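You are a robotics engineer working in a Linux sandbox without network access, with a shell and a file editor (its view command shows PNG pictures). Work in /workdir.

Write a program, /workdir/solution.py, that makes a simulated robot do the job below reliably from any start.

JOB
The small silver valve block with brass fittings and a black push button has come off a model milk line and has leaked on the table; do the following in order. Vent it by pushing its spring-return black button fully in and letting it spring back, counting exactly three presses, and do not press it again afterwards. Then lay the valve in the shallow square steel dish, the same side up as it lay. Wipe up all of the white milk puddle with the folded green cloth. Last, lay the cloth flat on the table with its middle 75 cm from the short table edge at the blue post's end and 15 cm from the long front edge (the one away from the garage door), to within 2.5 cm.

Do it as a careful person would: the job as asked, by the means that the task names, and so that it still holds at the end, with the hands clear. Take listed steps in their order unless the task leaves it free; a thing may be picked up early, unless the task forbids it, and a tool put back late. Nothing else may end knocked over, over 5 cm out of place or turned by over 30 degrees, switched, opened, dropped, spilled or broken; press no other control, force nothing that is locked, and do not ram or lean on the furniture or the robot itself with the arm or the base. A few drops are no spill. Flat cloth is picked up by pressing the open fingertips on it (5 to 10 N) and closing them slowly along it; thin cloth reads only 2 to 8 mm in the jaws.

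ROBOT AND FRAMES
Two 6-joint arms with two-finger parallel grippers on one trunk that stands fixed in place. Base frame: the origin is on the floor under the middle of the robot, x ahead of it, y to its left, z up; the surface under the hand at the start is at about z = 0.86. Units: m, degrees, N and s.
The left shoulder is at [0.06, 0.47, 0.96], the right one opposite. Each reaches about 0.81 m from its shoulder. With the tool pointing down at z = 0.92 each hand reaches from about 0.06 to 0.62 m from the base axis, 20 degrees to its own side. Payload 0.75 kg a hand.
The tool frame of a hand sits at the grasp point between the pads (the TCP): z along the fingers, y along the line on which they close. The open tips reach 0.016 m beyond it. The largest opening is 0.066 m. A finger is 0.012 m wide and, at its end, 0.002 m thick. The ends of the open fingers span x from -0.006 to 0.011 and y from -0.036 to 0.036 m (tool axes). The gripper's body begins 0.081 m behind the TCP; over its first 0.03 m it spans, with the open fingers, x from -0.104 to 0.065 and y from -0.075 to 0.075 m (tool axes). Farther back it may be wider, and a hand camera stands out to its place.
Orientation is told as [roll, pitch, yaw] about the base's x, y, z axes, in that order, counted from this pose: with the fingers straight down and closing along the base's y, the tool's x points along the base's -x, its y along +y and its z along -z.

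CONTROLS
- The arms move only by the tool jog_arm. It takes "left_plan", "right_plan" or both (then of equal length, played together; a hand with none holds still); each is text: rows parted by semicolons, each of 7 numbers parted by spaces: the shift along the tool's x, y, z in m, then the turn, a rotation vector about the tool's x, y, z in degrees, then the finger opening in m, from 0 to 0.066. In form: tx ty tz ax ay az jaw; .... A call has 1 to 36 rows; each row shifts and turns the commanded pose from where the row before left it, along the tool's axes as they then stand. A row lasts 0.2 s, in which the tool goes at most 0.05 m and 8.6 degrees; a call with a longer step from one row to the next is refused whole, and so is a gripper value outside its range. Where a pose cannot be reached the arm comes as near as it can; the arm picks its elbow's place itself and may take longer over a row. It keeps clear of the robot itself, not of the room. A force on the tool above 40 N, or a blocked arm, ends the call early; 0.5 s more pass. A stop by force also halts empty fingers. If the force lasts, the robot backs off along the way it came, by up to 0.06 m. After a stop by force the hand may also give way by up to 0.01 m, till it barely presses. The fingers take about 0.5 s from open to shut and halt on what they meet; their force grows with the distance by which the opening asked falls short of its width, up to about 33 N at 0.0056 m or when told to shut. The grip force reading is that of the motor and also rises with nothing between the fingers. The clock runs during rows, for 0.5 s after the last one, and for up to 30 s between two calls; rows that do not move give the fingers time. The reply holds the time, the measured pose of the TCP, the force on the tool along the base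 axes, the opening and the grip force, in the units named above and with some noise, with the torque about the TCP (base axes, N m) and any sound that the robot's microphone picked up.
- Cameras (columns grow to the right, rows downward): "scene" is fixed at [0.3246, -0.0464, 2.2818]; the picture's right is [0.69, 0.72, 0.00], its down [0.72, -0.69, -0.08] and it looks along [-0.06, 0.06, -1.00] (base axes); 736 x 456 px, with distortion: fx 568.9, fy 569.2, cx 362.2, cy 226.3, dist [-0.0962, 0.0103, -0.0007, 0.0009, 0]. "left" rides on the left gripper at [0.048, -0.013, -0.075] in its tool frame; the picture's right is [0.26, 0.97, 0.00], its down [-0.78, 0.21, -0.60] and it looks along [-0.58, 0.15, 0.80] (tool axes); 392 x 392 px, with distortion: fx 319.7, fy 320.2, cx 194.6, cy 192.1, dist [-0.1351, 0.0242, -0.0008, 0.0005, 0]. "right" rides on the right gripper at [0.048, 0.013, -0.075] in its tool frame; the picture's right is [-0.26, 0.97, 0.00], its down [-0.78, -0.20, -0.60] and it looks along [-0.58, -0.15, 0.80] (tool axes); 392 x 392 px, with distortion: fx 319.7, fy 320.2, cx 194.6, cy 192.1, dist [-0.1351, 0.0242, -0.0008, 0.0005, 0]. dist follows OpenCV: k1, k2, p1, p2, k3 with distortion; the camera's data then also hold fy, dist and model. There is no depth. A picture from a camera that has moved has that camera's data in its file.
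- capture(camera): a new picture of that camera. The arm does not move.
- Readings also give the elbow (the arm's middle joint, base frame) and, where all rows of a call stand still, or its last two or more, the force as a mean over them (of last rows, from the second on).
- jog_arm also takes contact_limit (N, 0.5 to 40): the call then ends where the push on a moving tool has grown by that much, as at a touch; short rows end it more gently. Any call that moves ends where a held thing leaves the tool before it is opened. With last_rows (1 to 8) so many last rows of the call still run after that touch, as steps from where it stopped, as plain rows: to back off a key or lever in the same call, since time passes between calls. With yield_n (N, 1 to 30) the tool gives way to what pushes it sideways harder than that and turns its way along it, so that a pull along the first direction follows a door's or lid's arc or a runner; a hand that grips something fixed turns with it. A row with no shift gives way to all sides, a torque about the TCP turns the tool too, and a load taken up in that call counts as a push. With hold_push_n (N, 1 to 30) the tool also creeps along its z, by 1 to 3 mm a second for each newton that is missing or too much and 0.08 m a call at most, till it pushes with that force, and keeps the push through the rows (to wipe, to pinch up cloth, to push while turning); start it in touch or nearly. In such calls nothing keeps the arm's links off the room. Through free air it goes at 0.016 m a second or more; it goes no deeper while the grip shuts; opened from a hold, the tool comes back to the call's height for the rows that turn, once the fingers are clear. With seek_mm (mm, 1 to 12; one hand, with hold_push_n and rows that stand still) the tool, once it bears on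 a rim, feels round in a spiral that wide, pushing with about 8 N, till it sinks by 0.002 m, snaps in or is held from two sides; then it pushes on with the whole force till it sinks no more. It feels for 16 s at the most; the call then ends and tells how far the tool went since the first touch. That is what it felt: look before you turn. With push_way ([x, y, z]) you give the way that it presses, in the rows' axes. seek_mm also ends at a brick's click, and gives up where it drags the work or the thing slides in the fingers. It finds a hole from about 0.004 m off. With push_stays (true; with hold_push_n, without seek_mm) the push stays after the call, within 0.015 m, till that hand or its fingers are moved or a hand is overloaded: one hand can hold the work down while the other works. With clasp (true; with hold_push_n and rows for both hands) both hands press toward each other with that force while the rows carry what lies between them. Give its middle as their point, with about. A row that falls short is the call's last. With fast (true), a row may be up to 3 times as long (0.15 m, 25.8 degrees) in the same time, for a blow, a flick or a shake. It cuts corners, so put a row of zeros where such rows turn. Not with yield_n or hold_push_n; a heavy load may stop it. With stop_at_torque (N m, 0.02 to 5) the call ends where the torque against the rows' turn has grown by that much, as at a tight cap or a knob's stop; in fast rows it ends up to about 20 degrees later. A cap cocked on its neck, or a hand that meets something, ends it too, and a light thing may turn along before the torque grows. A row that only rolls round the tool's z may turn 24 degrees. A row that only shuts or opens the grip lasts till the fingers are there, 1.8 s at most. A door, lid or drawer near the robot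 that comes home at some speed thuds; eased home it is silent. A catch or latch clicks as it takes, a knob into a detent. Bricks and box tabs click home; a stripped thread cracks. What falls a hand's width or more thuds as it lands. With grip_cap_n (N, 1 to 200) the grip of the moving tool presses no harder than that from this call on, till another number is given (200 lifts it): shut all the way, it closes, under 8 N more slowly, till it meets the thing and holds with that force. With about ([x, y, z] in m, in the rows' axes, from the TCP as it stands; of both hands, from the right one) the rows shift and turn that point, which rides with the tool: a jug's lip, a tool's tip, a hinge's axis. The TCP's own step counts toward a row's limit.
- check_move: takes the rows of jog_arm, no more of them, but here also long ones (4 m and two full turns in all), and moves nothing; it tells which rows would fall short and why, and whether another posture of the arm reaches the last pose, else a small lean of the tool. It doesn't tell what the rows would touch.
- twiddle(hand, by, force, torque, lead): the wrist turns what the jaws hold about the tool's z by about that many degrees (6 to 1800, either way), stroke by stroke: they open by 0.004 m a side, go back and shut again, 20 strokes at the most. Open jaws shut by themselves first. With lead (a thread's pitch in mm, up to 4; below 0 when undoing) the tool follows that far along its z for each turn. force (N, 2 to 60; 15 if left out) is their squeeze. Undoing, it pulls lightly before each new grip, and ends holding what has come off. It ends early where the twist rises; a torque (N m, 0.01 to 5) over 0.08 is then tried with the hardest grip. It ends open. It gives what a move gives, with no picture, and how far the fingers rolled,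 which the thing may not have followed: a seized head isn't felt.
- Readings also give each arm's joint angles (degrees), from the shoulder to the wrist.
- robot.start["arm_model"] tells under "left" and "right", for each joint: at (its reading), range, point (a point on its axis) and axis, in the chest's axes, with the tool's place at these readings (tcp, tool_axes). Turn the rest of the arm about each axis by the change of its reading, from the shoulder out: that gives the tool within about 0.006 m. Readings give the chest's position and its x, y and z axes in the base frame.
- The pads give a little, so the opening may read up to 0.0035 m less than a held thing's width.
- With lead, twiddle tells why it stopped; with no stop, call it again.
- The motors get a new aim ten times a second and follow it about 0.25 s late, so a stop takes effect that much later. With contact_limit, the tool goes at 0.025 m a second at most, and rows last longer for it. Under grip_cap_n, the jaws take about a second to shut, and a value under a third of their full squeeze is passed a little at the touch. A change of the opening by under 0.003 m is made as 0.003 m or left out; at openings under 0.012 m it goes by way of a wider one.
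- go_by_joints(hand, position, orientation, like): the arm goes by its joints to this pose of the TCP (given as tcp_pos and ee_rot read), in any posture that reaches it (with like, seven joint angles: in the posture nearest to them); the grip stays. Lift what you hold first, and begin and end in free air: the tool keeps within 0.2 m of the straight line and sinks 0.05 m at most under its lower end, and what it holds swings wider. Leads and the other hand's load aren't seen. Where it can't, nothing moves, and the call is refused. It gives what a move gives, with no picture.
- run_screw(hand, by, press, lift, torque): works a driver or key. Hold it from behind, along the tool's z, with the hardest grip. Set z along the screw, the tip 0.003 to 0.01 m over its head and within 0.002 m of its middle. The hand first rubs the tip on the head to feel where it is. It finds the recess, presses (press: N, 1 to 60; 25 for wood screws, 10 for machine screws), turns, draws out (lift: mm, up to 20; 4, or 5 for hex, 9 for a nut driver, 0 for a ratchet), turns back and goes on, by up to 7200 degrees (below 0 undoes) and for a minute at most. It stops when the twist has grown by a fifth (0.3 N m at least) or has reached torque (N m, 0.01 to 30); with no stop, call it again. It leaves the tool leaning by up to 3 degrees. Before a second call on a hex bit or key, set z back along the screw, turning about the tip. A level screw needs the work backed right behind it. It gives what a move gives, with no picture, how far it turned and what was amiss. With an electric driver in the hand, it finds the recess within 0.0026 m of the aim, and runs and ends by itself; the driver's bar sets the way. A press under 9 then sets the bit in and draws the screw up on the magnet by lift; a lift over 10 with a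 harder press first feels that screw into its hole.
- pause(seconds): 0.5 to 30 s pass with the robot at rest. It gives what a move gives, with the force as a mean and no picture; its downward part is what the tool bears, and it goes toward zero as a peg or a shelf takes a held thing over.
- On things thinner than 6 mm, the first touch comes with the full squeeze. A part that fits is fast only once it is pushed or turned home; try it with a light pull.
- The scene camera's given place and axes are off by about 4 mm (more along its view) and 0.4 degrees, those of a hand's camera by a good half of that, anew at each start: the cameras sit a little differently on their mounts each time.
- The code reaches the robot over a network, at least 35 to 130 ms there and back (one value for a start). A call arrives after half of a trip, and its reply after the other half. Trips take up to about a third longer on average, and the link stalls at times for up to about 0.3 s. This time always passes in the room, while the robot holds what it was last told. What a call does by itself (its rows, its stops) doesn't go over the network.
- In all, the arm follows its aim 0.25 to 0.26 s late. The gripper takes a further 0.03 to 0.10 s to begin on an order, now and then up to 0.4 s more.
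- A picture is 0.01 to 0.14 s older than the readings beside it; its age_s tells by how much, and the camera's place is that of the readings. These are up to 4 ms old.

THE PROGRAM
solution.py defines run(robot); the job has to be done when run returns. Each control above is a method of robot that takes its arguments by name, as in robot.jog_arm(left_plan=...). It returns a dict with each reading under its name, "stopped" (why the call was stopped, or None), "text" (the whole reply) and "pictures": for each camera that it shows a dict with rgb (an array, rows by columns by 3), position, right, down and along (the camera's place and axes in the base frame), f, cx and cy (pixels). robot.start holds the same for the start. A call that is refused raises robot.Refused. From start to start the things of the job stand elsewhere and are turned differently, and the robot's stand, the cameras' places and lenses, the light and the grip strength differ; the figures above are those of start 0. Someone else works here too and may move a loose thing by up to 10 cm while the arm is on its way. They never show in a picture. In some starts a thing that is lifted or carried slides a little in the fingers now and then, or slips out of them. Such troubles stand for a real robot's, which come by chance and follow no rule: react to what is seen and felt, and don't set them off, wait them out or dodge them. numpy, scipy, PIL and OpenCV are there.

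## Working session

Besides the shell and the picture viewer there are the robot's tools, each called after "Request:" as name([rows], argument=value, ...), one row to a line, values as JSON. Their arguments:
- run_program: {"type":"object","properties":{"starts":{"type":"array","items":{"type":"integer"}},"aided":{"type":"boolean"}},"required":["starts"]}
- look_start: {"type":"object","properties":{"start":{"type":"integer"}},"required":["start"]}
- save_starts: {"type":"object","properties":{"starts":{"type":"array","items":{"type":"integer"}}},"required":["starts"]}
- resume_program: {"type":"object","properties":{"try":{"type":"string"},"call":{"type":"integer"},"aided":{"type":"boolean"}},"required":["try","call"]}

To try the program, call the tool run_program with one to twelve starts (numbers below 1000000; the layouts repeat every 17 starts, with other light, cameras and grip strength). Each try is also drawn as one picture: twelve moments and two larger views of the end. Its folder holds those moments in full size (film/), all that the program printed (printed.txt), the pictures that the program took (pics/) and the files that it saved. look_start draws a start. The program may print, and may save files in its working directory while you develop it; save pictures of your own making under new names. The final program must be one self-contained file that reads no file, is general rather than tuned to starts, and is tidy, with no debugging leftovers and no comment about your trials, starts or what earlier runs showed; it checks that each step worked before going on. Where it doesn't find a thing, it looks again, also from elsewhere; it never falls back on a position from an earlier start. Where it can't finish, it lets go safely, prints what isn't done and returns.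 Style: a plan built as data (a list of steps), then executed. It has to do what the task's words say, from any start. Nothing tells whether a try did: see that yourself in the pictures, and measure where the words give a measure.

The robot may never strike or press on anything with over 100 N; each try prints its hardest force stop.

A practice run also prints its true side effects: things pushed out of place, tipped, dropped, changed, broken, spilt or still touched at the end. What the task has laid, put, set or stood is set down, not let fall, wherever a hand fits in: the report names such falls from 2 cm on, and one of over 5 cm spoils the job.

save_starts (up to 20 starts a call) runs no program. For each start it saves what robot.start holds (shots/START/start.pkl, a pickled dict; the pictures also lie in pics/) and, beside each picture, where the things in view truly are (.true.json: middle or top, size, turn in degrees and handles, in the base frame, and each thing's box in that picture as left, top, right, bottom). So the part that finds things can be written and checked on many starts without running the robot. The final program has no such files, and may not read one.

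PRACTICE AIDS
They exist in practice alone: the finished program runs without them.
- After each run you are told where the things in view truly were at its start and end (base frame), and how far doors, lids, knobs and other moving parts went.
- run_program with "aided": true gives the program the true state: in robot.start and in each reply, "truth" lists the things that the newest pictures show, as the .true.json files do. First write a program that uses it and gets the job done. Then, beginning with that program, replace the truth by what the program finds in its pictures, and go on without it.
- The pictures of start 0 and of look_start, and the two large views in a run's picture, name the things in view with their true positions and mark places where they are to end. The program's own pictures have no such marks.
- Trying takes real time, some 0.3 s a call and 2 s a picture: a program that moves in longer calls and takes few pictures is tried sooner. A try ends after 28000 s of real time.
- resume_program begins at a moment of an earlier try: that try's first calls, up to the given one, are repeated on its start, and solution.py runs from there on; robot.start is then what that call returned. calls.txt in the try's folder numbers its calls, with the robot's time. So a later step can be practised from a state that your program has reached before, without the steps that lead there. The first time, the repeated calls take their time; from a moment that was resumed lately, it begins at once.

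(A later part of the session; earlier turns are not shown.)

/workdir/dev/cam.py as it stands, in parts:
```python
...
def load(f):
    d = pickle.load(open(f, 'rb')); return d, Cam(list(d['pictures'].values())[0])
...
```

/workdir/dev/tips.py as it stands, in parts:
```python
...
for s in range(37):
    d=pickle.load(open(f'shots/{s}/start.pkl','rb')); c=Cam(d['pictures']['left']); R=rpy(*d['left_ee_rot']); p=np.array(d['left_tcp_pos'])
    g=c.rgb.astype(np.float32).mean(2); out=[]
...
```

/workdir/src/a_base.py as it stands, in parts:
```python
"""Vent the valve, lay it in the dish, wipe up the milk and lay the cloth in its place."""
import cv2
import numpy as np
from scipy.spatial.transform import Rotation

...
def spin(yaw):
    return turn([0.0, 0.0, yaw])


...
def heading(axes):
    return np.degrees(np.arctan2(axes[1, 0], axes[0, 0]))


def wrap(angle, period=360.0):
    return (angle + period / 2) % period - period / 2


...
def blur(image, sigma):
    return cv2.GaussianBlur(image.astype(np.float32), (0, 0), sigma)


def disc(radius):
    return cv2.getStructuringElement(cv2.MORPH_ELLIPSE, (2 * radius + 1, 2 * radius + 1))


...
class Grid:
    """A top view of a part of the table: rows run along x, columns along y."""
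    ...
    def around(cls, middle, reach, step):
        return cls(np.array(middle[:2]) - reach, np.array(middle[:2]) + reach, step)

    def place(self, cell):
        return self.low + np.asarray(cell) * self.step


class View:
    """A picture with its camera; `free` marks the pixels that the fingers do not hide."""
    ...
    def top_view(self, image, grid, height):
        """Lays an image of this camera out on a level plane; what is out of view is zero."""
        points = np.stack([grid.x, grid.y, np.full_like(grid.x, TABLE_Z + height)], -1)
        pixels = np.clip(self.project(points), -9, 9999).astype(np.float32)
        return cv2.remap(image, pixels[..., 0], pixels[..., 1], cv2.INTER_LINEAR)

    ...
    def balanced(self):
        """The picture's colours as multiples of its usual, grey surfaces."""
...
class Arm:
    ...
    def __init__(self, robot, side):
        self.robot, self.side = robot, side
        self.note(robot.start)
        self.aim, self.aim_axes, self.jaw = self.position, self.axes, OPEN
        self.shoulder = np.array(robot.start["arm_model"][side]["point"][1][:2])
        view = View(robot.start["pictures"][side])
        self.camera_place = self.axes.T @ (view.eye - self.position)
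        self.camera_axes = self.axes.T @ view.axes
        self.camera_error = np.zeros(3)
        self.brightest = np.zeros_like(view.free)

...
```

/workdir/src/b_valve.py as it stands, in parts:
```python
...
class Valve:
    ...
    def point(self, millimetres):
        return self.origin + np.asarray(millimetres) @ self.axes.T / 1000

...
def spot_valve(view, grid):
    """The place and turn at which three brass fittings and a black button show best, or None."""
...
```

View /tmp/a.png

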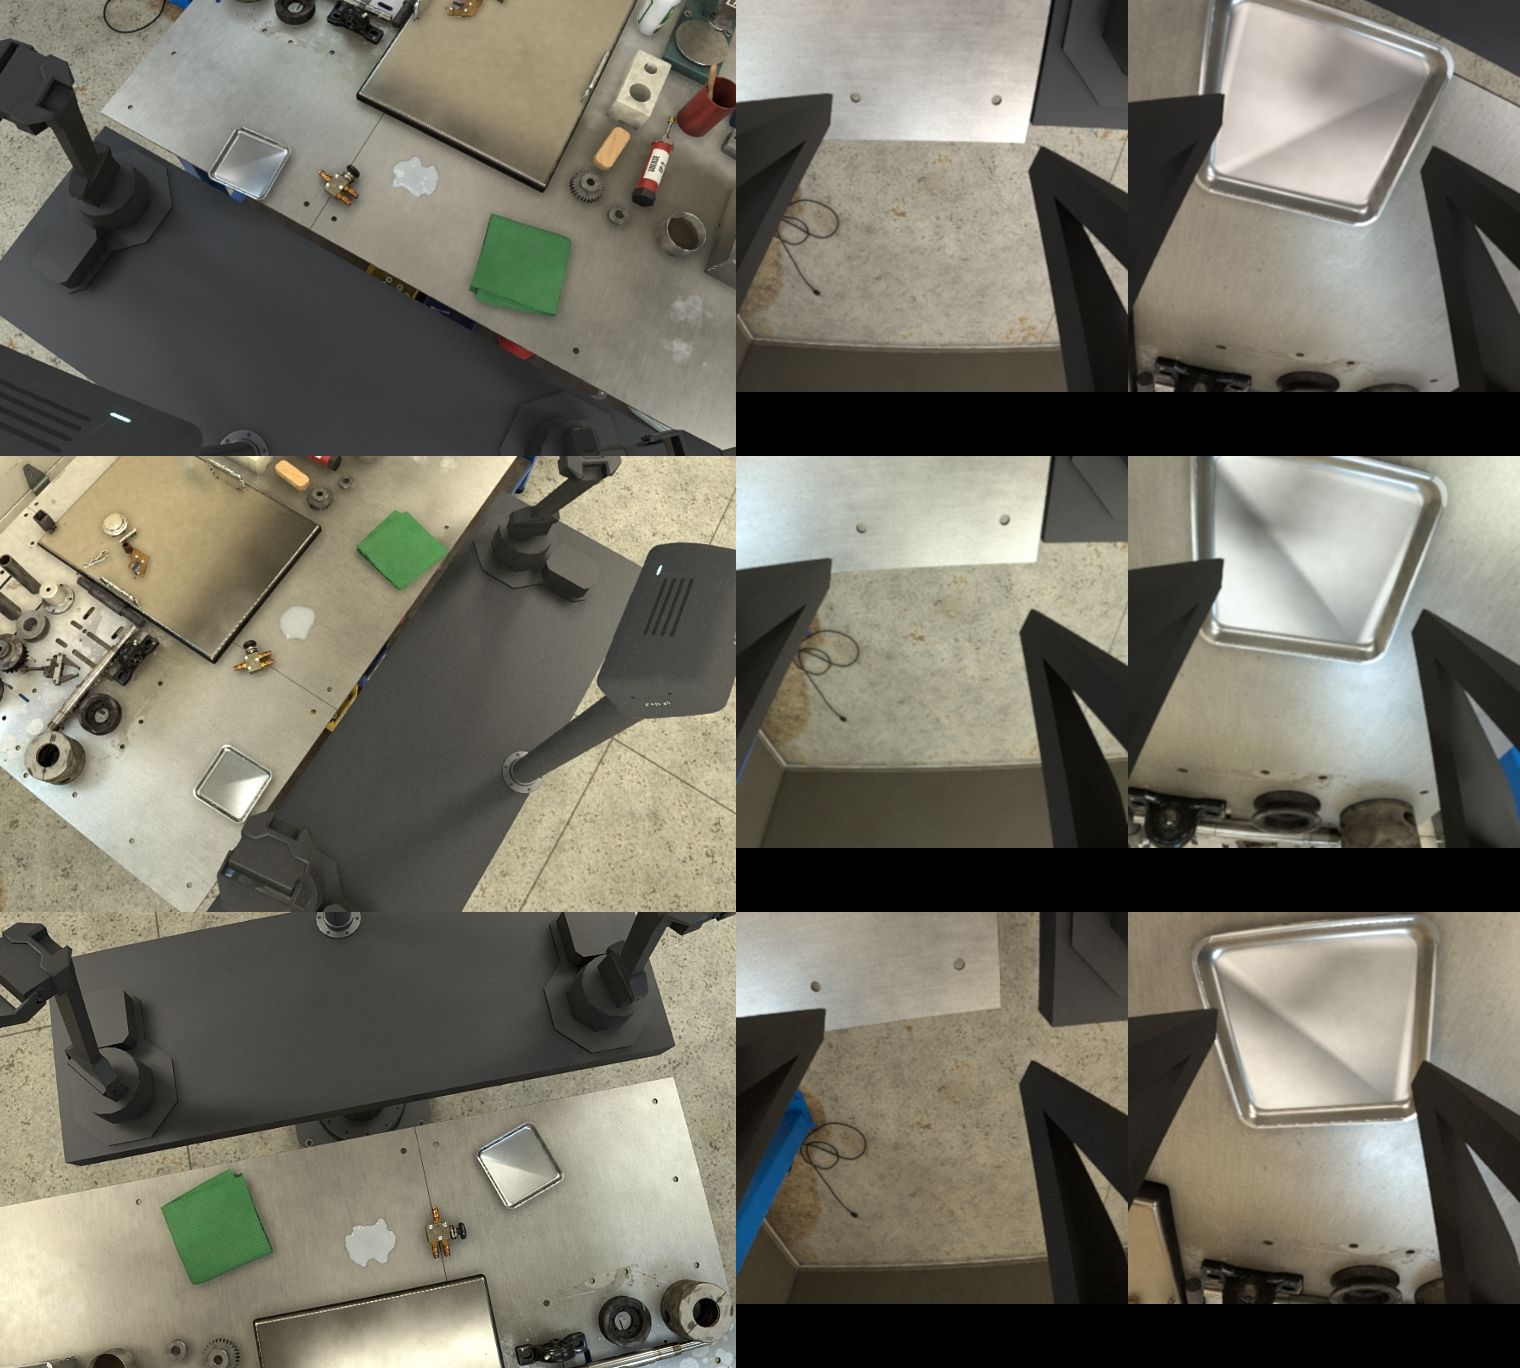

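```bash
cd /workdir && cat > dev/data.py <<'E'
import pickle, json, glob, numpy as np, cv2
np.set_printoptions(precision=4, suppress=True, linewidth=190)
def shot(s):
    d = pickle.load(open(f'shots/{s}/start.pkl', 'rb'))
    T = {}
    for k in (s, s % 17, s % 17 + 17):
        for cam in ('left', 'right', 'scene'):
            t = json.load(open(f'shots/{k}/pics/000_{cam}.true.json')); t = t if isinstance(t, list) else t.get('things', t)
            for x in t: T.setdefault(x['name'], x)
    return d['pictures']['scene'], T
def save(f, im): cv2.imwrite(f, cv2.cvtColor(np.clip(im, 0, 255).astype(np.uint8), cv2.COLOR_RGB2BGR))
def sheet(f, ims, cols):
    H = max(i.shape[0] for i in ims); W = max(i.shape[1] for i in ims)
    ims = [np.clip(i if i.ndim == 3 else np.dstack([i] * 3), 0, 255).astype(np.uint8) for i in ims]
    ims = [cv2.copyMakeBorder(i, 0, H - i.shape[0] + 2, 0, W - i.shape[1] + 2, 0) for i in ims]
    while len(ims) % cols: ims.append(0 * ims[0])
    save(f, np.vstack([np.hstack(ims[i:i + cols]) for i in range(0, len(ims), cols)]))
def label(im, t):
    im = np.ascontiguousarray(np.clip(im if im.ndim == 3 else np.dstack([im] * 3), 0, 255).astype(np.uint8)); cv2.putText(im, str(t), (3, 12), 0, 0.45, (255, 255, 0), 1); return im
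E
cat > /tmp/t.py <<'E'
import sys; sys.path.insert(0,'dev')
from data import *
exec(open('src/a_base.py').read())
for s in range(17):
    p,T=shot(s); st=T['table front strip']['top']; fr=st[0]-0.135; ed=st[1]+0.79
    o=np.array([fr,ed])
    f=lambda n:((np.array(T[n]['centre'][:2])-o).round(3),T[n]['yaw']) if n in T else None
    print(s,o,f('push-button air valve'),f('square weighing dish'),f('folded cleaning cloth'))
ims=[]
g=Grid([0.1,0.3],[0.7,0.85],0.002)
for s in range(30):
    p,T=shot(s); v=View(p); ims.append(label(v.top_view(v.rgb,g,0),s))
sheet('/tmp/a.png',ims,6)
E
python3 /tmp/t.py
```

```text
0 [0.19 0.67] (array([ 0.109, -0.517]), 96.0) (array([ 0.185, -0.245]), -12.0) (array([ 0.12 , -0.885]), -33.0)
1 [0.19 0.62] (array([ 0.101, -0.514]), 79.0) (array([ 0.055, -0.344]), 5.0) (array([ 0.127, -0.881]), -78.0)
2 [0.19 0.62] (array([ 0.196, -0.482]), -114.0) (array([ 0.159, -0.242]), 97.0) (array([ 0.082, -0.892]), -49.0)
3 [0.19 0.62] (array([ 0.059, -0.547]), -15.0) (array([ 0.21 , -0.319]), -176.0) (array([ 0.152, -0.823]), -125.0)
4 [0.19 0.57] (array([ 0.115, -0.47 ]), -20.0) (array([ 0.131, -0.249]), 174.0) (array([ 0.131, -0.834]), 110.0)
5 [0.19 0.62] (array([ 0.214, -0.499]), 54.0) (array([ 0.087, -0.263]), -87.0) (array([ 0.099, -0.916]), 76.0)
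6 [0.24 0.57] (array([ 0.194, -0.505]), 178.0) (array([ 0.107, -0.34 ]), -72.0) (array([ 0.109, -0.896]), -77.0)
7 [0.19 0.57] (array([ 0.069, -0.544]), 20.0) (array([ 0.176, -0.367]), -46.0) (array([ 0.158, -0.878]), -167.0)
8 [0.24 0.57] (array([ 0.161, -0.429]), 164.0) (array([ 0.161, -0.229]), 60.0) (array([ 0.138, -0.811]), 18.0)
9 [0.19 0.62] (array([ 0.081, -0.616]), 85.0) (array([ 0.222, -0.279]), 73.0) (array([ 0.132, -0.84 ]), 50.0)
10 [0.24 0.67] (array([ 0.049, -0.506]), 77.0) (array([ 0.152, -0.277]), -48.0) (array([ 0.161, -0.911]), 90.0)
11 [0.24 0.67] (array([ 0.146, -0.486]), 20.0) (array([ 0.141, -0.346]), 143.0) (array([ 0.097, -0.809]), -63.0)
12 [0.19 0.67] (array([ 0.035, -0.534]), 88.0) (array([ 0.125, -0.359]), 26.0) (array([ 0.136, -0.936]), 171.0)
13 [0.24 0.62] (array([ 0.051, -0.605]), 66.0) (array([ 0.167, -0.398]), -128.0) (array([ 0.081, -0.826]), -61.0)
14 [0.19 0.62] (array([ 0.044, -0.546]), 60.0) (array([ 0.06 , -0.399]), 0.0) (array([ 0.135, -0.837]), 162.0)
15 [0.19 0.57] (array([ 0.234, -0.512]), -92.0) (array([ 0.082, -0.323]), 4.0) (array([ 0.127, -0.824]), 80.0)
16 [0.24 0.57] (array([ 0.162, -0.498]), 64.0) (array([ 0.083, -0.342]), 29.0) (array([ 0.162, -0.843]), 177.0)
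```

View /tmp/a.png

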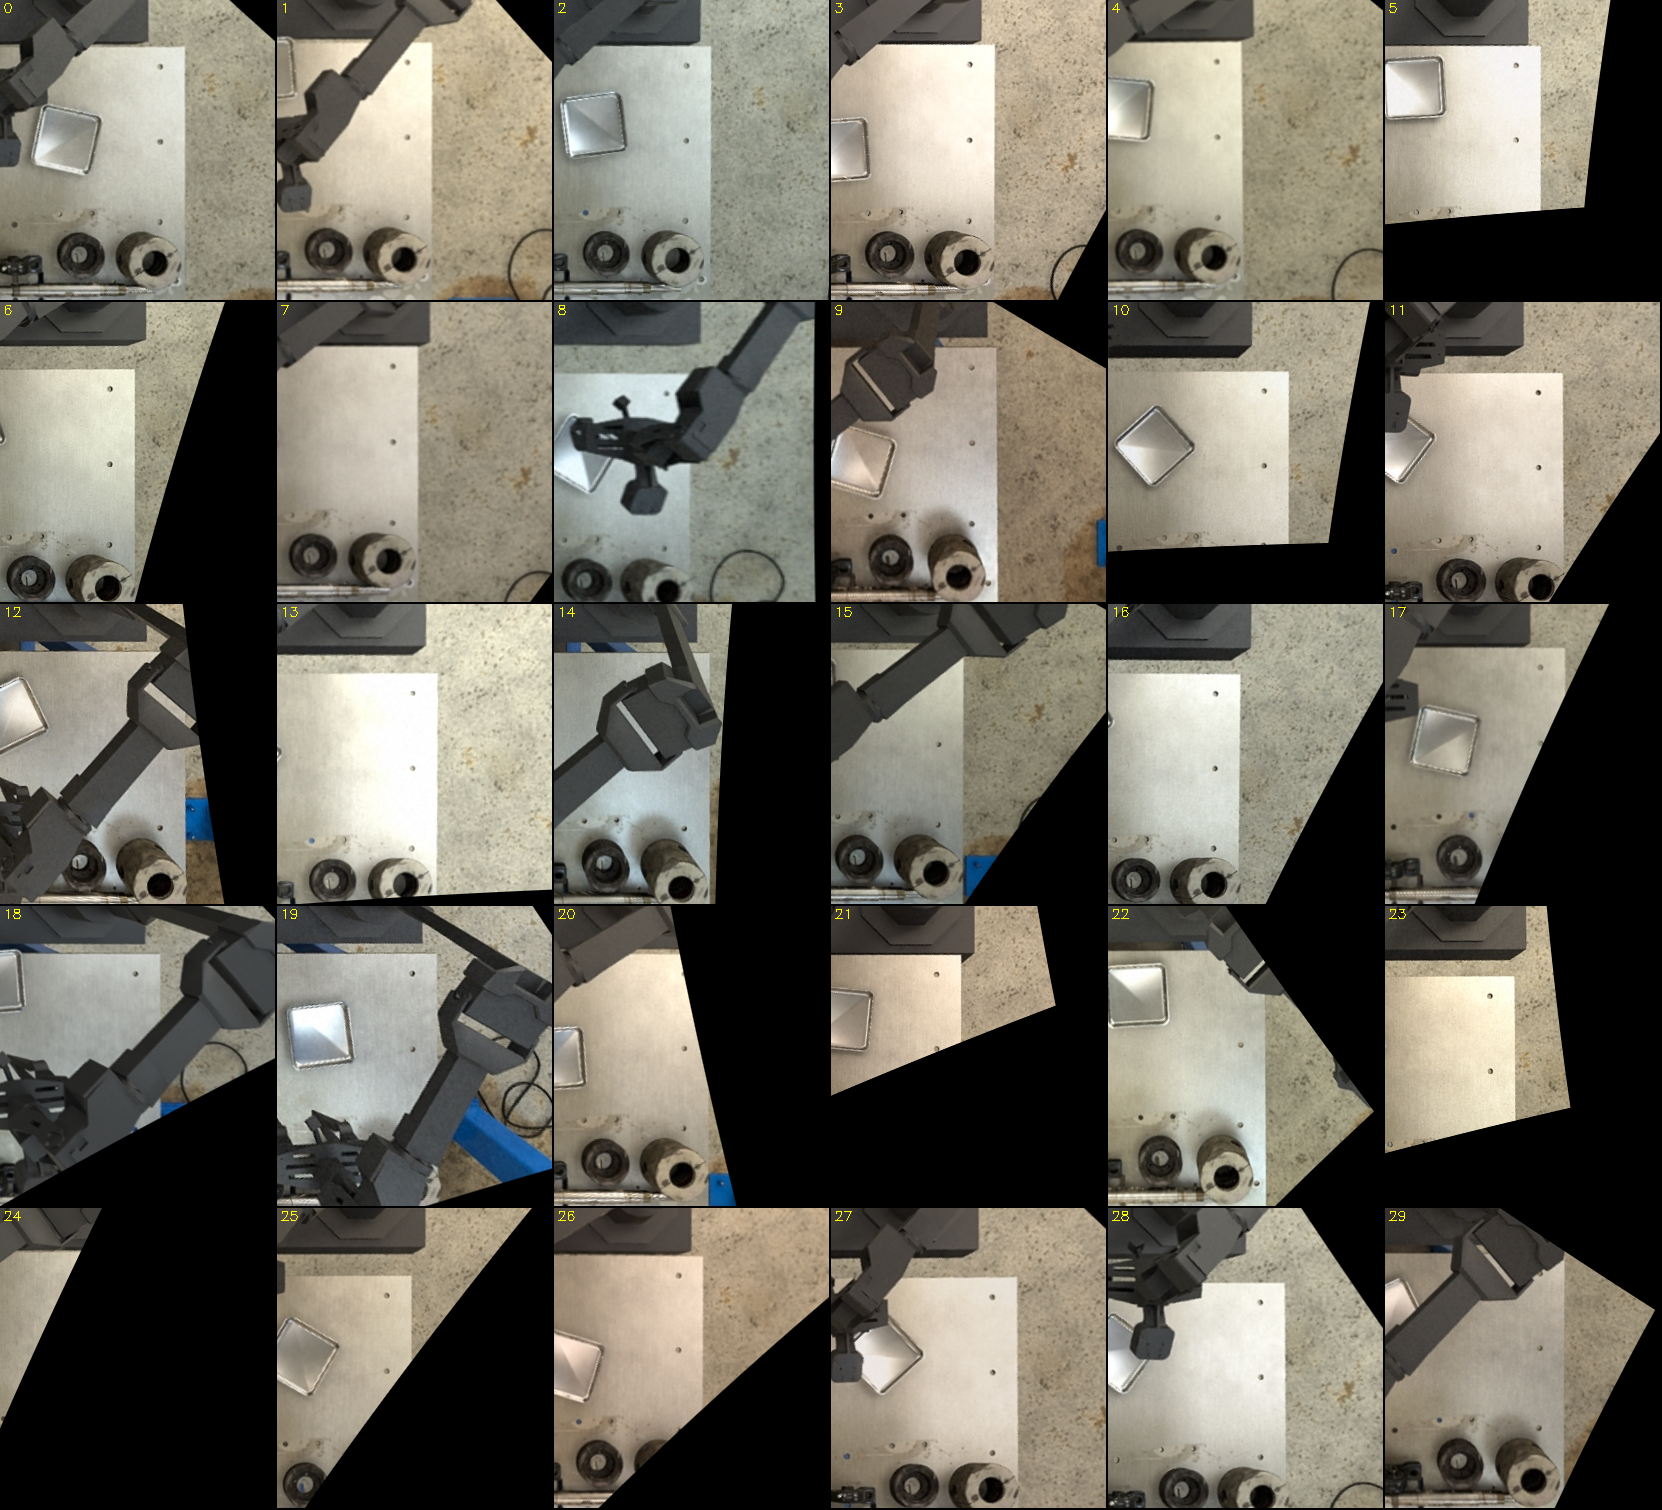

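```bash
cd /workdir && cat > src/c_find.py <<'E'
# ---------------------------------------------------------------- seeing the table, dish, cloth and milk

WORK_AREA = Grid([0.10, -0.60], [0.62, 0.62], 0.002)
DISH_HALF, DISH_RIM = 0.06, 0.012
CLOTH_HALF, CLOTH_TOP = 0.083, 0.018


def edge_lines(view, grid, outward):
    """Straight borders of the smooth, bright table top that face about this way (degrees).

    Gives the length over which each shows, its normal and its offset along that normal.
    """
    blue = np.log(blur(view.top_view(view.rgb, grid, 0)[..., 2], 0.8) + 5)
    valid = cv2.erode(view.top_view(view.free, grid, 0), disc(5)) > 0.99
    way = spin(outward)[:2, 0]

    def beside(image, cells):
        return np.roll(image, np.round(-cells * way).astype(int), (0, 1))

    grain = beside(blur(np.abs(blue - blur(blue, 2.0)), 2.5), -12)
    bright = beside(blue, -4) > np.percentile(blue[valid], 90) - 0.9 if valid.any() else valid
    step = np.clip((beside(blue, -1) - beside(blue, 1)) / 0.06, -1, 1)
    evidence = step * np.clip(2 - grain / 0.006, 0, 1) * bright * valid
    lines = []
    for angle in np.arange(-9, 9.1, 0.25):
        normal = spin(outward + angle)[:2, 0]
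        cells = np.round((grid.x * normal[0] + grid.y * normal[1]) / grid.step).astype(int)
        lengths = np.bincount((cells - cells.min()).ravel(), evidence.ravel()) * grid.step
        lengths = np.convolve(lengths, [0.1, 0.25, 0.3, 0.25, 0.1], "same")
        lines.append((lengths.max(), normal, (lengths.argmax() + cells.min()) * grid.step))
    return max(lines, key=lambda line: line[0]), evidence
E
cat > /tmp/t.py <<'E'
import sys; sys.path.insert(0,'dev')
from data import *
for f in 'a_base b_valve c_find'.split(): exec(open(f'src/{f}.py').read())
ims=[]
for s in range(37):
    p,T=shot(s); st=T['table front strip']['top']; fr=st[0]-0.135; ed=st[1]+0.79
    v=View(p)
    (l,n,o),e1=edge_lines(v,Grid([0.08,-0.6],[0.40,0.6],0.002),180)
    (l2,n2,o2),e=edge_lines(v,Grid([0.15,0.35],[0.65,0.9],0.002),90)
    print(s,'front %.2f %.1f err %.0f'%(l,np.degrees(n[1]),(-o-fr)*1000),' short %.3f %.1f err %.0f'%(l2,np.degrees(n2[0]),((o2-0.35*n2[0])/n2[1]-ed)*1000))
    ims.append(label(128+127*e,s))
sheet('/tmp/a.png',ims[6:30],6)
E
python3 /tmp/t.py
```

```text
0 front 0.41 0.0 err 2  short 0.344 -0.5 err -1
1 front 0.53 0.0 err -10  short 0.350 0.5 err -11
2 front 0.60 0.0 err 0  short 0.342 0.5 err -7
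3 front 0.51 0.0 err -2  short 0.351 0.2 err 6
4 front 0.59 -0.5 err -2  short 0.354 -0.5 err -3
5 front 0.47 0.0 err 2  short 0.287 0.0 err -10
6 front 0.41 -0.2 err -4  short 0.331 -0.2 err -2
7 front 0.68 0.0 err -2  short 0.351 -0.5 err 11
8 front 0.55 0.5 err 0  short 0.159 1.0 err 4
9 front 0.36 0.0 err 2  short 0.302 -0.5 err 11
10 front 0.64 0.0 err -2  short 0.295 0.2 err -10
11 front 0.56 -0.2 err 2  short 0.331 0.2 err -14
12 front 0.55 0.2 err 4  short 0.137 -0.5 err -1
13 front 0.53 0.0 err -2  short 0.344 0.2 err 0
14 front 0.47 0.0 err 6  short 0.164 0.2 err -10
15 front 0.42 0.2 err 0  short 0.310 0.0 err -6
16 front 0.50 0.5 err -4  short 0.328 0.7 err -7
17 front 0.62 0.0 err -4  short 0.064 -0.2 err -302
18 front 0.67 0.2 err 2  short 0.118 1.0 err -2
19 front 0.53 0.2 err 4  short 0.152 -0.5 err -1
20 front 0.26 0.2 err 2  short 0.052 -4.0 err -26
21 front 0.58 0.0 err 8  short 0.138 0.0 err -10
22 front 0.62 -0.2 err 0  short 0.269 -0.5 err -7
23 front 0.42 -0.2 err 2  short 0.240 -0.7 err -11
24 front 0.34 0.0 err -4  short 0.008 -8.5 err -131
25 front 0.56 0.0 err -4  short 0.132 0.7 err -3
26 front 0.57 0.2 err 0  short 0.265 0.5 err -23
27 front 0.49 -0.2 err 2  short 0.345 0.2 err 2
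28 front 0.33 0.0 err 10  short 0.344 0.2 err -16
29 front 0.56 0.2 err -2  short 0.290 0.2 err -12
30 front 0.42 -0.5 err -2  short 0.199 -0.2 err -6
31 front 0.49 0.0 err -2  short 0.100 4.0 err -241
32 front 0.61 -0.2 err 6  short 0.105 -0.5 err -9
33 front 0.31 -0.5 err 2  short 0.009 8.7 err -239
34 front 0.35 0.5 err -2  short 0.332 0.5 err -5
35 front 0.41 -0.2 err 2  short 0.071 -4.2 err -269
36 front 0.41 0.0 err 4  short 0.307 -0.5 err -3
```

View /tmp/a.png

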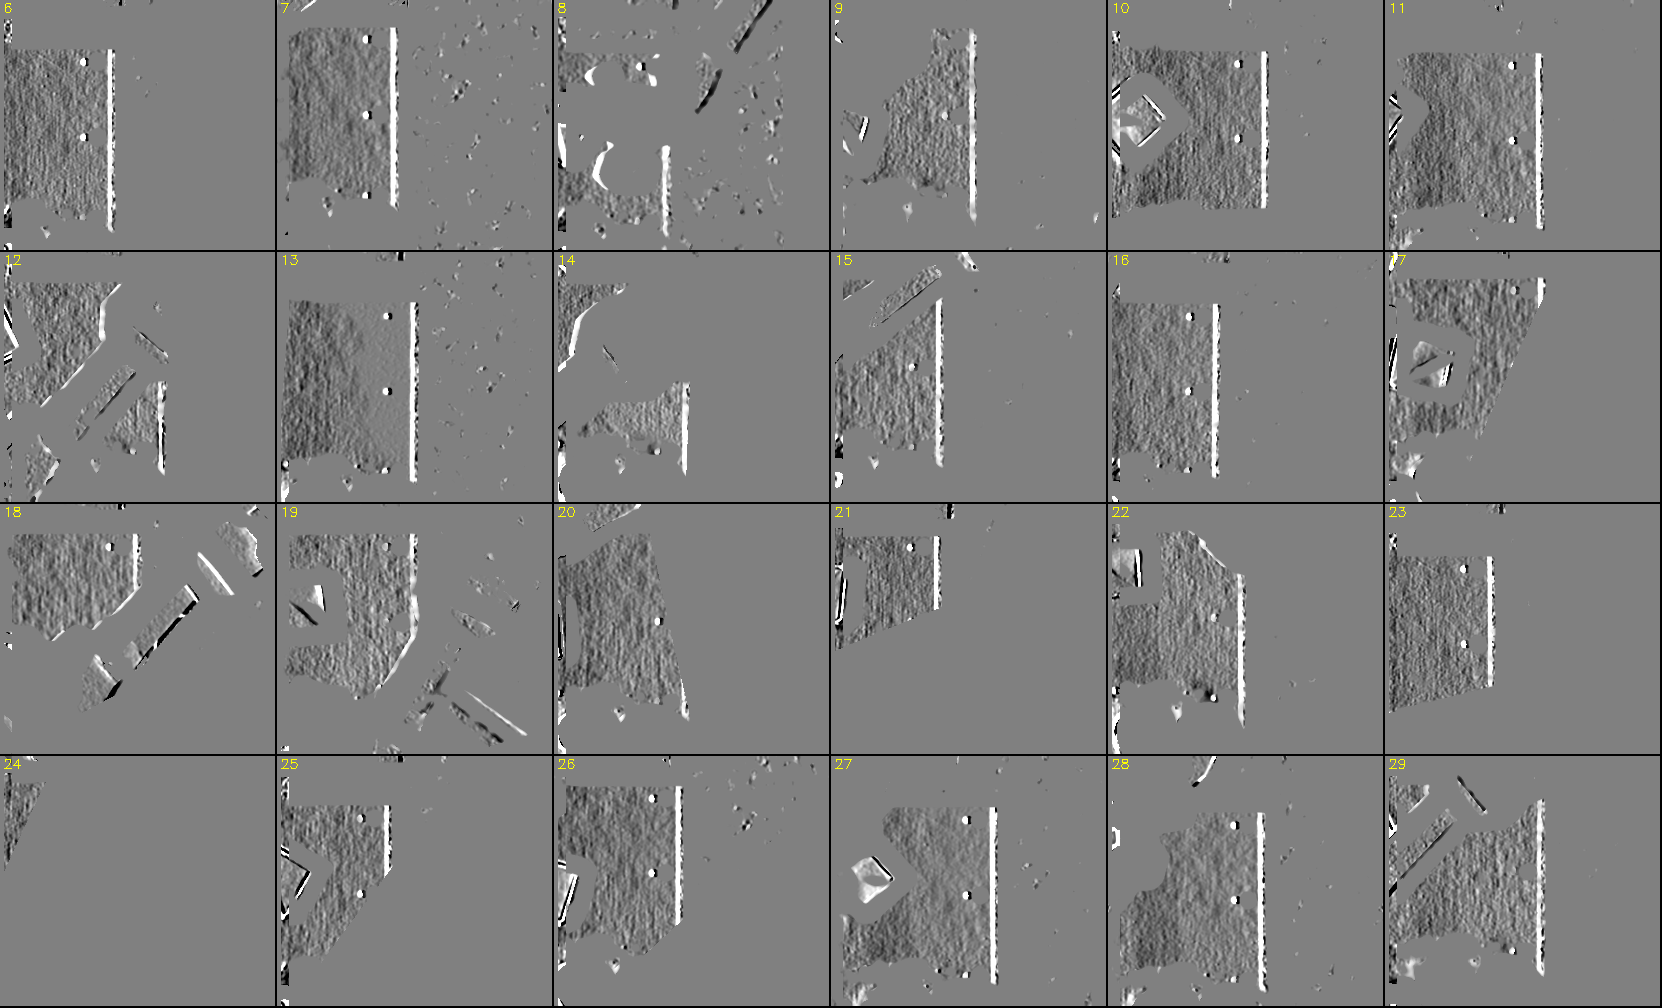

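```bash
cd /workdir && cat > src/c_find.py <<'E'
# ---------------------------------------------------------------- seeing the table, dish, cloth and milk

WORK_AREA = Grid([0.10, -0.62], [0.62, 0.66], 0.002)
DISH_HALF, DISH_RIM = 0.06, 0.012
CLOTH_HALF, CLOTH_TOP = 0.083, 0.018

Edge = namedtuple("Edge", "length outward offset")
Square = namedtuple("Square", "middle yaw match")


def find_edge(view, grid, facing, leeway):
    """The longest straight border of the smooth, bright table top that faces about this way."""
    blue = np.log(blur(view.top_view(view.rgb, grid, 0)[..., 2], 0.8) + 5)
    valid = cv2.erode(view.top_view(view.free, grid, 0), disc(5)) > 0.99

    def beside(image, cells):
        return ndimage.shift(image, np.round(-cells * spin(facing)[:2, 0]), order=0, mode="nearest")

    grain = beside(blur(np.abs(blue - blur(blue, 2.0)), 2.5), -12)
    bright = beside(blue, -4) > np.percentile(blue, 98) - 0.9
    step = beside(blue, -1) - beside(blue, 1)
    crest = (step >= beside(step, 1)) & (step > beside(step, -1))
    evidence = np.clip(step / 0.03 - 1, 0, 1) * np.clip(2 - grain / 0.006, 0, 1) * crest * bright * valid
    spots, weights = grid.place(np.argwhere(evidence > 0)), evidence[evidence > 0] * grid.step
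    edges = []
    for yaw in np.arange(facing - leeway, facing + leeway + 0.01, 0.2):
        outward = spin(yaw)[:2, 0]
        lengths, offsets = np.histogram(spots @ outward, 4000, (-2, 2), weights=weights)
        lengths = np.convolve(lengths, [0.4, 0.8, 0.95, 1, 0.95, 0.8, 0.4], "same")
        edges.append(Edge(lengths.max(), outward, offsets[lengths.argmax()] + 0.0005))
    return max(edges, key=lambda edge: edge.length)


def spot_dish(view, grid):
    """The place and turn at which a square rim of the dish's size shows best."""
    level = np.log(blur(view.top_view(view.rgb, grid, DISH_RIM - 0.002).mean(2), 0.6) + 30)
    valid = (cv2.erode(view.top_view(view.free, grid, DISH_RIM), disc(3)) > 0.99).astype(np.float32)
    slope = np.dstack(np.gradient(level))
    size = np.linalg.norm(slope, axis=2)
    reach = int(0.09 / grid.step)
    x, y = np.mgrid[-reach:reach + 1, -reach:reach + 1] * grid.step
    best = Square(None, 0, 0.0)
    for yaw in range(0, 90, 3):
        sides = []
        for quarter in range(4):
            across, along = spin(yaw + 90 * quarter)[:2, :2].T
            lines = (np.abs(slope @ across) - 2 * np.abs(slope @ along)) / (size + 0.03) * valid
            band = np.clip(1.5 - np.abs(x * across[0] + y * across[1] - DISH_HALF + 0.003) / 0.004, 0, 1)
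            band = (band * (np.abs(x * along[0] + y * along[1]) < 0.048)).astype(np.float32)
            shown, seen = (cv2.filter2D(image.astype(np.float32), -1, band / band.sum(), borderType=cv2.BORDER_CONSTANT)
                           for image in (lines, valid))
            sides.append(np.maximum(shown + 0.12 * (1 - seen), 0.01))
        score = np.prod(sides, 0) ** 0.25
        if score.max() > best.match:
            best = Square(grid.place(np.unravel_index(score.argmax(), score.shape)), yaw, float(score.max()))
    return best


def green_cells(view, grid, height):
    colour = view.top_view(view.balanced(), grid, height) + 1e-3
    return colour[..., 1] > 1.25 * np.maximum(colour[..., 0], colour[..., 2] / 1.1)


def find_cloth(view):
    """The cloth's middle and turn, with the share of it that shows; None if there is none."""
    labels, count = ndimage.label(ndimage.binary_opening(green_cells(view, WORK_AREA, CLOTH_TOP), disc(2)))
    if count == 0:
        return None
    cloth = labels == 1 + np.bincount(labels.ravel())[1:].argmax()
    cells = np.argwhere(cloth)
    slope = np.gradient(blur(cloth, 2.0))
    slope = slope[0] + 1j * slope[1]
    yaw = np.angle(np.sum(slope ** 4), deg=True) / 4
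    return Square(WORK_AREA.place(cells.mean(0)), yaw, len(cells) * (WORK_AREA.step / CLOTH_HALF / 2) ** 2)


E
sed -i 's/^import cv2$/from collections import namedtuple\n\nimport cv2/; s/^from scipy.spatial.transform import Rotation/from scipy import ndimage\nfrom scipy.spatial.transform import Rotation/' src/a_base.py
cat > /tmp/t.py <<'E'
import sys,time; sys.path.insert(0,'dev')
from data import *
for f in 'a_base b_valve c_find'.split(): exec(open(f'src/{f}.py').read())
ims=[]
for s in range(37):
    p,T=shot(s); st=T['table front strip']['top']; fr=st[0]-0.135; ed=st[1]+0.79
    v=View(p)
    f=find_edge(v,Grid([0.08,-0.6],[0.40,0.6],0.002),180,8)
    e=find_edge(v,Grid([0.15,0.35],[0.65,0.9],0.002),np.degrees(np.arctan2(*f.outward[::-1]))%360-90,1)
    t0=time.time(); d=spot_dish(v,WORK_AREA); t0=time.time()-t0; D=T['square weighing dish']; c=find_cloth(v); C=T['folded cleaning cloth']
    w=spot_valve(v,WORK_AREA); V=T['push-button air valve']
    print(s,'front %.2f %.0f'%(f.length,(-f.offset-fr)*1000),'short %.3f %.0f'%(e.length,((e.offset-0.35*e.outward[0])/e.outward[1]-ed)*1000),
      'dish %.2f'%d.match,((d.middle-D['centre'][:2])*1000).round(),wrap(d.yaw-D['yaw'],90),
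      'cloth %.2f yaw %.0f rel %.0f %.0f'%(c.match,wrap(c.yaw-C['yaw'],90),1000*(f.offset-f.outward@c.middle-(C['centre'][0]-fr)),1000*(e.offset-e.outward@c.middle-(ed-C['centre'][1]))) if c else None,
      ('valve %.2f'%w.match,((w.point([26.5,4.8,0])-V['centre'])[:2]*1000).round(),round(wrap(heading(w.axes)+90-V['yaw']))) if w else None)
print(t0)
E
python3 /tmp/t.py
```

```text
0 front 0.35 -1 short 0.347 0 dish 0.43 [9. 5.] 0.0 cloth 0.87 yaw 2 rel 6 -5 ('valve 0.82', array([5., 1.]), 0)
1 front 0.43 -11 short 0.350 -11 dish 0.36 [-11.   0.] 1.0 cloth 0.89 yaw 1 rel 8 -8 ('valve 0.91', array([-4., -5.]), -1)
2 front 0.58 -1 short 0.351 -7 dish 0.32 [-3.  4.] -1.0 cloth 0.49 yaw 3 rel 27 13 ('valve 0.81', array([-2., -4.]), 0)
3 front 0.53 -5 short 0.357 6 dish 0.42 [ 2. 11.] 2.0 cloth 0.38 yaw 4 rel 20 -37 ('valve 0.85', array([-6.,  8.]), 3)
4 front 0.58 -3 short 0.352 -2 dish 0.26 [ 3. -3.] 6.0 cloth 0.74 yaw 1 rel 8 9 ('valve 0.74', array([-3., -1.]), 2)
5 front 0.47 1 short 0.295 -10 dish 0.44 [-1. -3.] 0.0 cloth 0.89 yaw 0 rel 1 -15 ('valve 0.92', array([ 2., -1.]), 0)
6 front 0.45 -5 short 0.339 -1 dish 0.15 [ 237. -834.] -24.0 cloth 0.90 yaw 2 rel 2 -4 ('valve 0.93', array([-5.,  2.]), 2)
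7 front 0.68 -3 short 0.347 12 dish 0.15 [-234.  339.] -44.0 cloth 0.41 yaw -5 rel 23 40 ('valve 0.88', array([-0.,  8.]), -2)
8 front 0.56 -1 short 0.163 1 dish 0.16 [ 173. -563.] 30.0 cloth 0.88 yaw 1 rel -3 -7 ('valve 0.84', array([-1.,  8.]), -2)
9 front 0.36 1 short 0.305 11 dish 0.30 [-2. 19.] -4.0 cloth 0.84 yaw 1 rel -10 -6 ('valve 0.90', array([ 2., 12.]), -1)
10 front 0.64 -3 short 0.298 -9 dish 0.54 [-2. -5.] 0.0 cloth 0.82 yaw 1 rel 3 -10 ('valve 0.78', array([-2., -5.]), 1)
11 front 0.63 2 short 0.346 -14 dish 0.18 [-269. -766.] -11.0 cloth 0.27 yaw -8 rel 26 37 ('valve 0.91', array([  3., -10.]), -2)
12 front 0.58 3 short 0.160 -1 dish 0.44 [ 1. -3.] 1.0 cloth 0.82 yaw -4 rel -8 -10 ('valve 0.92', array([6., 3.]), 2)
13 front 0.56 -3 short 0.354 0 dish 0.17 [-305. -652.] -10.0 cloth 0.42 yaw 1 rel 22 26 ('valve 0.91', array([-1.,  5.]), 0)
14 front 0.52 5 short 0.167 -11 dish 0.52 [ 2. -1.] 0.0 cloth 0.89 yaw 1 rel -7 -4 ('valve 0.95', array([ 7., -5.]), 0)
15 front 0.42 -1 short 0.304 -6 dish 0.18 [-152.  409.] 29.0 cloth 0.78 yaw -2 rel -11 -13 ('valve 0.89', array([-4., -3.]), 2)
16 front 0.58 -6 short 0.331 -6 dish 0.18 [-223. -656.] 16.0 cloth 0.88 yaw 0 rel 2 -8 ('valve 0.94', array([-3., -1.]), -4)
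17 front 0.60 -5 short 0.052 -11 dish 0.21 [-243.  219.] 12.0 cloth 0.42 yaw 8 rel -35 -7 ('valve 0.46', array([ 284., -532.]), 144)
18 front 0.69 1 short 0.105 0 dish 0.41 [-1.  0.] 1.0 cloth 0.69 yaw 4 rel -13 -16 ('valve 0.95', array([4., 3.]), -1)
19 front 0.57 3 short 0.121 -0 dish 0.37 [5. 6.] -1.0 cloth 0.90 yaw -1 rel -2 -4 ('valve 0.80', array([4., 4.]), 0)
20 front 0.26 3 short 0.053 -9 dish 0.32 [-2. -9.] 2.0 cloth 0.42 yaw 5 rel 21 22 None
21 front 0.63 7 short 0.146 -10 dish 0.44 [ 7. -9.] 0.0 cloth 0.75 yaw -0 rel 10 -7 ('valve 0.68', array([11., -4.]), -4)
22 front 0.61 -1 short 0.270 -6 dish 0.48 [-7. -1.] 0.0 cloth 0.89 yaw -0 rel -6 -14 ('valve 0.93', array([0., 1.]), 0)
23 front 0.46 2 short 0.247 -11 dish 0.16 [-239.  194.] 27.0 cloth 0.90 yaw 1 rel 4 -6 ('valve 0.93', array([ 1., -6.]), 2)
24 front 0.32 -5 short 0.007 -167 dish 0.20 [-6. -3.] -2.0 cloth 0.76 yaw 0 rel 13 -168 ('valve 0.42', array([ 323., -492.]), -146)
25 front 0.56 -5 short 0.139 -2 dish 0.40 [-5. -1.] 0.0 cloth 0.77 yaw 0 rel 8 2 ('valve 0.82', array([-3., -0.]), -2)
26 front 0.55 -1 short 0.269 -23 dish 0.39 [  6. -15.] -1.0 cloth 0.32 yaw 15 rel 17 29 ('valve 0.59', array([  4., -18.]), -1)
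27 front 0.53 2 short 0.344 2 dish 0.16 [-286. -827.] 3.0 cloth 0.89 yaw 1 rel -1 -1 ('valve 0.92', array([2., 4.]), 1)
28 front 0.38 10 short 0.347 -16 dish 0.16 [ 13. -14.] 1.0 cloth 0.67 yaw 2 rel 10 6 ('valve 0.91', array([  9., -12.]), -2)
29 front 0.55 -3 short 0.299 -12 dish 0.15 [ 243. -881.] -20.0 cloth 0.67 yaw -0 rel -20 -14 ('valve 0.91', array([ 2., -3.]), 2)
30 front 0.43 -3 short 0.203 -6 dish 0.20 [ 179. -410.] 39.0 cloth 0.38 yaw -4 rel 1 -31 ('valve 0.93', array([-1., -3.]), 0)
31 front 0.56 -3 short 0.025 -238 dish 0.57 [-8.  1.] 0.0 cloth 0.88 yaw -0 rel -7 -243 ('valve 0.93', array([-3.,  1.]), 0)
32 front 0.65 5 short 0.094 -7 dish 0.36 [-2. -9.] 2.0 cloth 0.90 yaw 1 rel -5 -7 ('valve 0.81', array([ 1., -3.]), 2)
33 front 0.35 2 short 0.002 -166 dish 0.20 [-223. -644.] 19.0 cloth 0.36 yaw -2 rel 10 -130 None
34 front 0.37 -5 short 0.332 -5 dish 0.16 [7. 1.] -3.0 cloth 0.88 yaw -1 rel 4 -10 ('valve 0.89', array([-1.,  1.]), 0)
35 front 0.45 1 short 0.022 -46 dish 0.16 [-133.  318.] 34.0 cloth 0.54 yaw -1 rel 21 -39 ('valve 0.90', array([2., 9.]), -1)
36 front 0.41 1 short 0.303 -3 dish 0.16 [-227.  222.] 35.0 cloth 0.64 yaw 5 rel -18 -21 ('valve 0.37', array([ 206., -559.]), 48)
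1.374516248703003
```

```bash
cd /workdir && cat > /tmp/t.py <<'E'
import sys,time; sys.path.insert(0,'dev')
from data import *
for f in 'a_base b_valve c_find'.split(): exec(open(f'src/{f}.py').read())
ims=[]
for s in (18,22,6):
    d=pickle.load(open(f'runs/010_start{s}/s02_left.pkl','rb')); v=View(d['pictures']['left']); D=shot(s)[1]['square weighing dish']
    ims.append(v.top_view(v.rgb,Grid.around(D['centre'],0.1,0.0004),0.012))
    print(spot_dish(v,Grid.around(D['centre'],0.2,0.002)),D['centre'],D['yaw'])
sm=[]
for s in (0,2,3,4,5,9,10,12,14,17,18,19,21,22,24,25,26,31):
    p,T=shot(s); v=View(p); D=T['square weighing dish']
    sm.append(label(v.top_view(v.rgb,Grid.around(D['centre'],0.1,0.0008),0.012)[:250,:250],s))
save('/tmp/a.png',np.vstack([np.hstack([i[:500,:500] for i in ims])]+[np.hstack(sm[i:i+6]) for i in (0,6,12)]))
E
python3 /tmp/t.py
```

```text
Square(middle=array([0.243, 0.28 ]), yaw=87, match=0.43725237250328064) [0.245, 0.276, 0.866] 5.0
Square(middle=array([0.269, 0.353]), yaw=3, match=0.32164645195007324) [0.277, 0.357, 0.866] -87.0
Square(middle=array([0.353, 0.234]), yaw=18, match=0.39028605818748474) [0.347, 0.23, 0.866] -72.0
```

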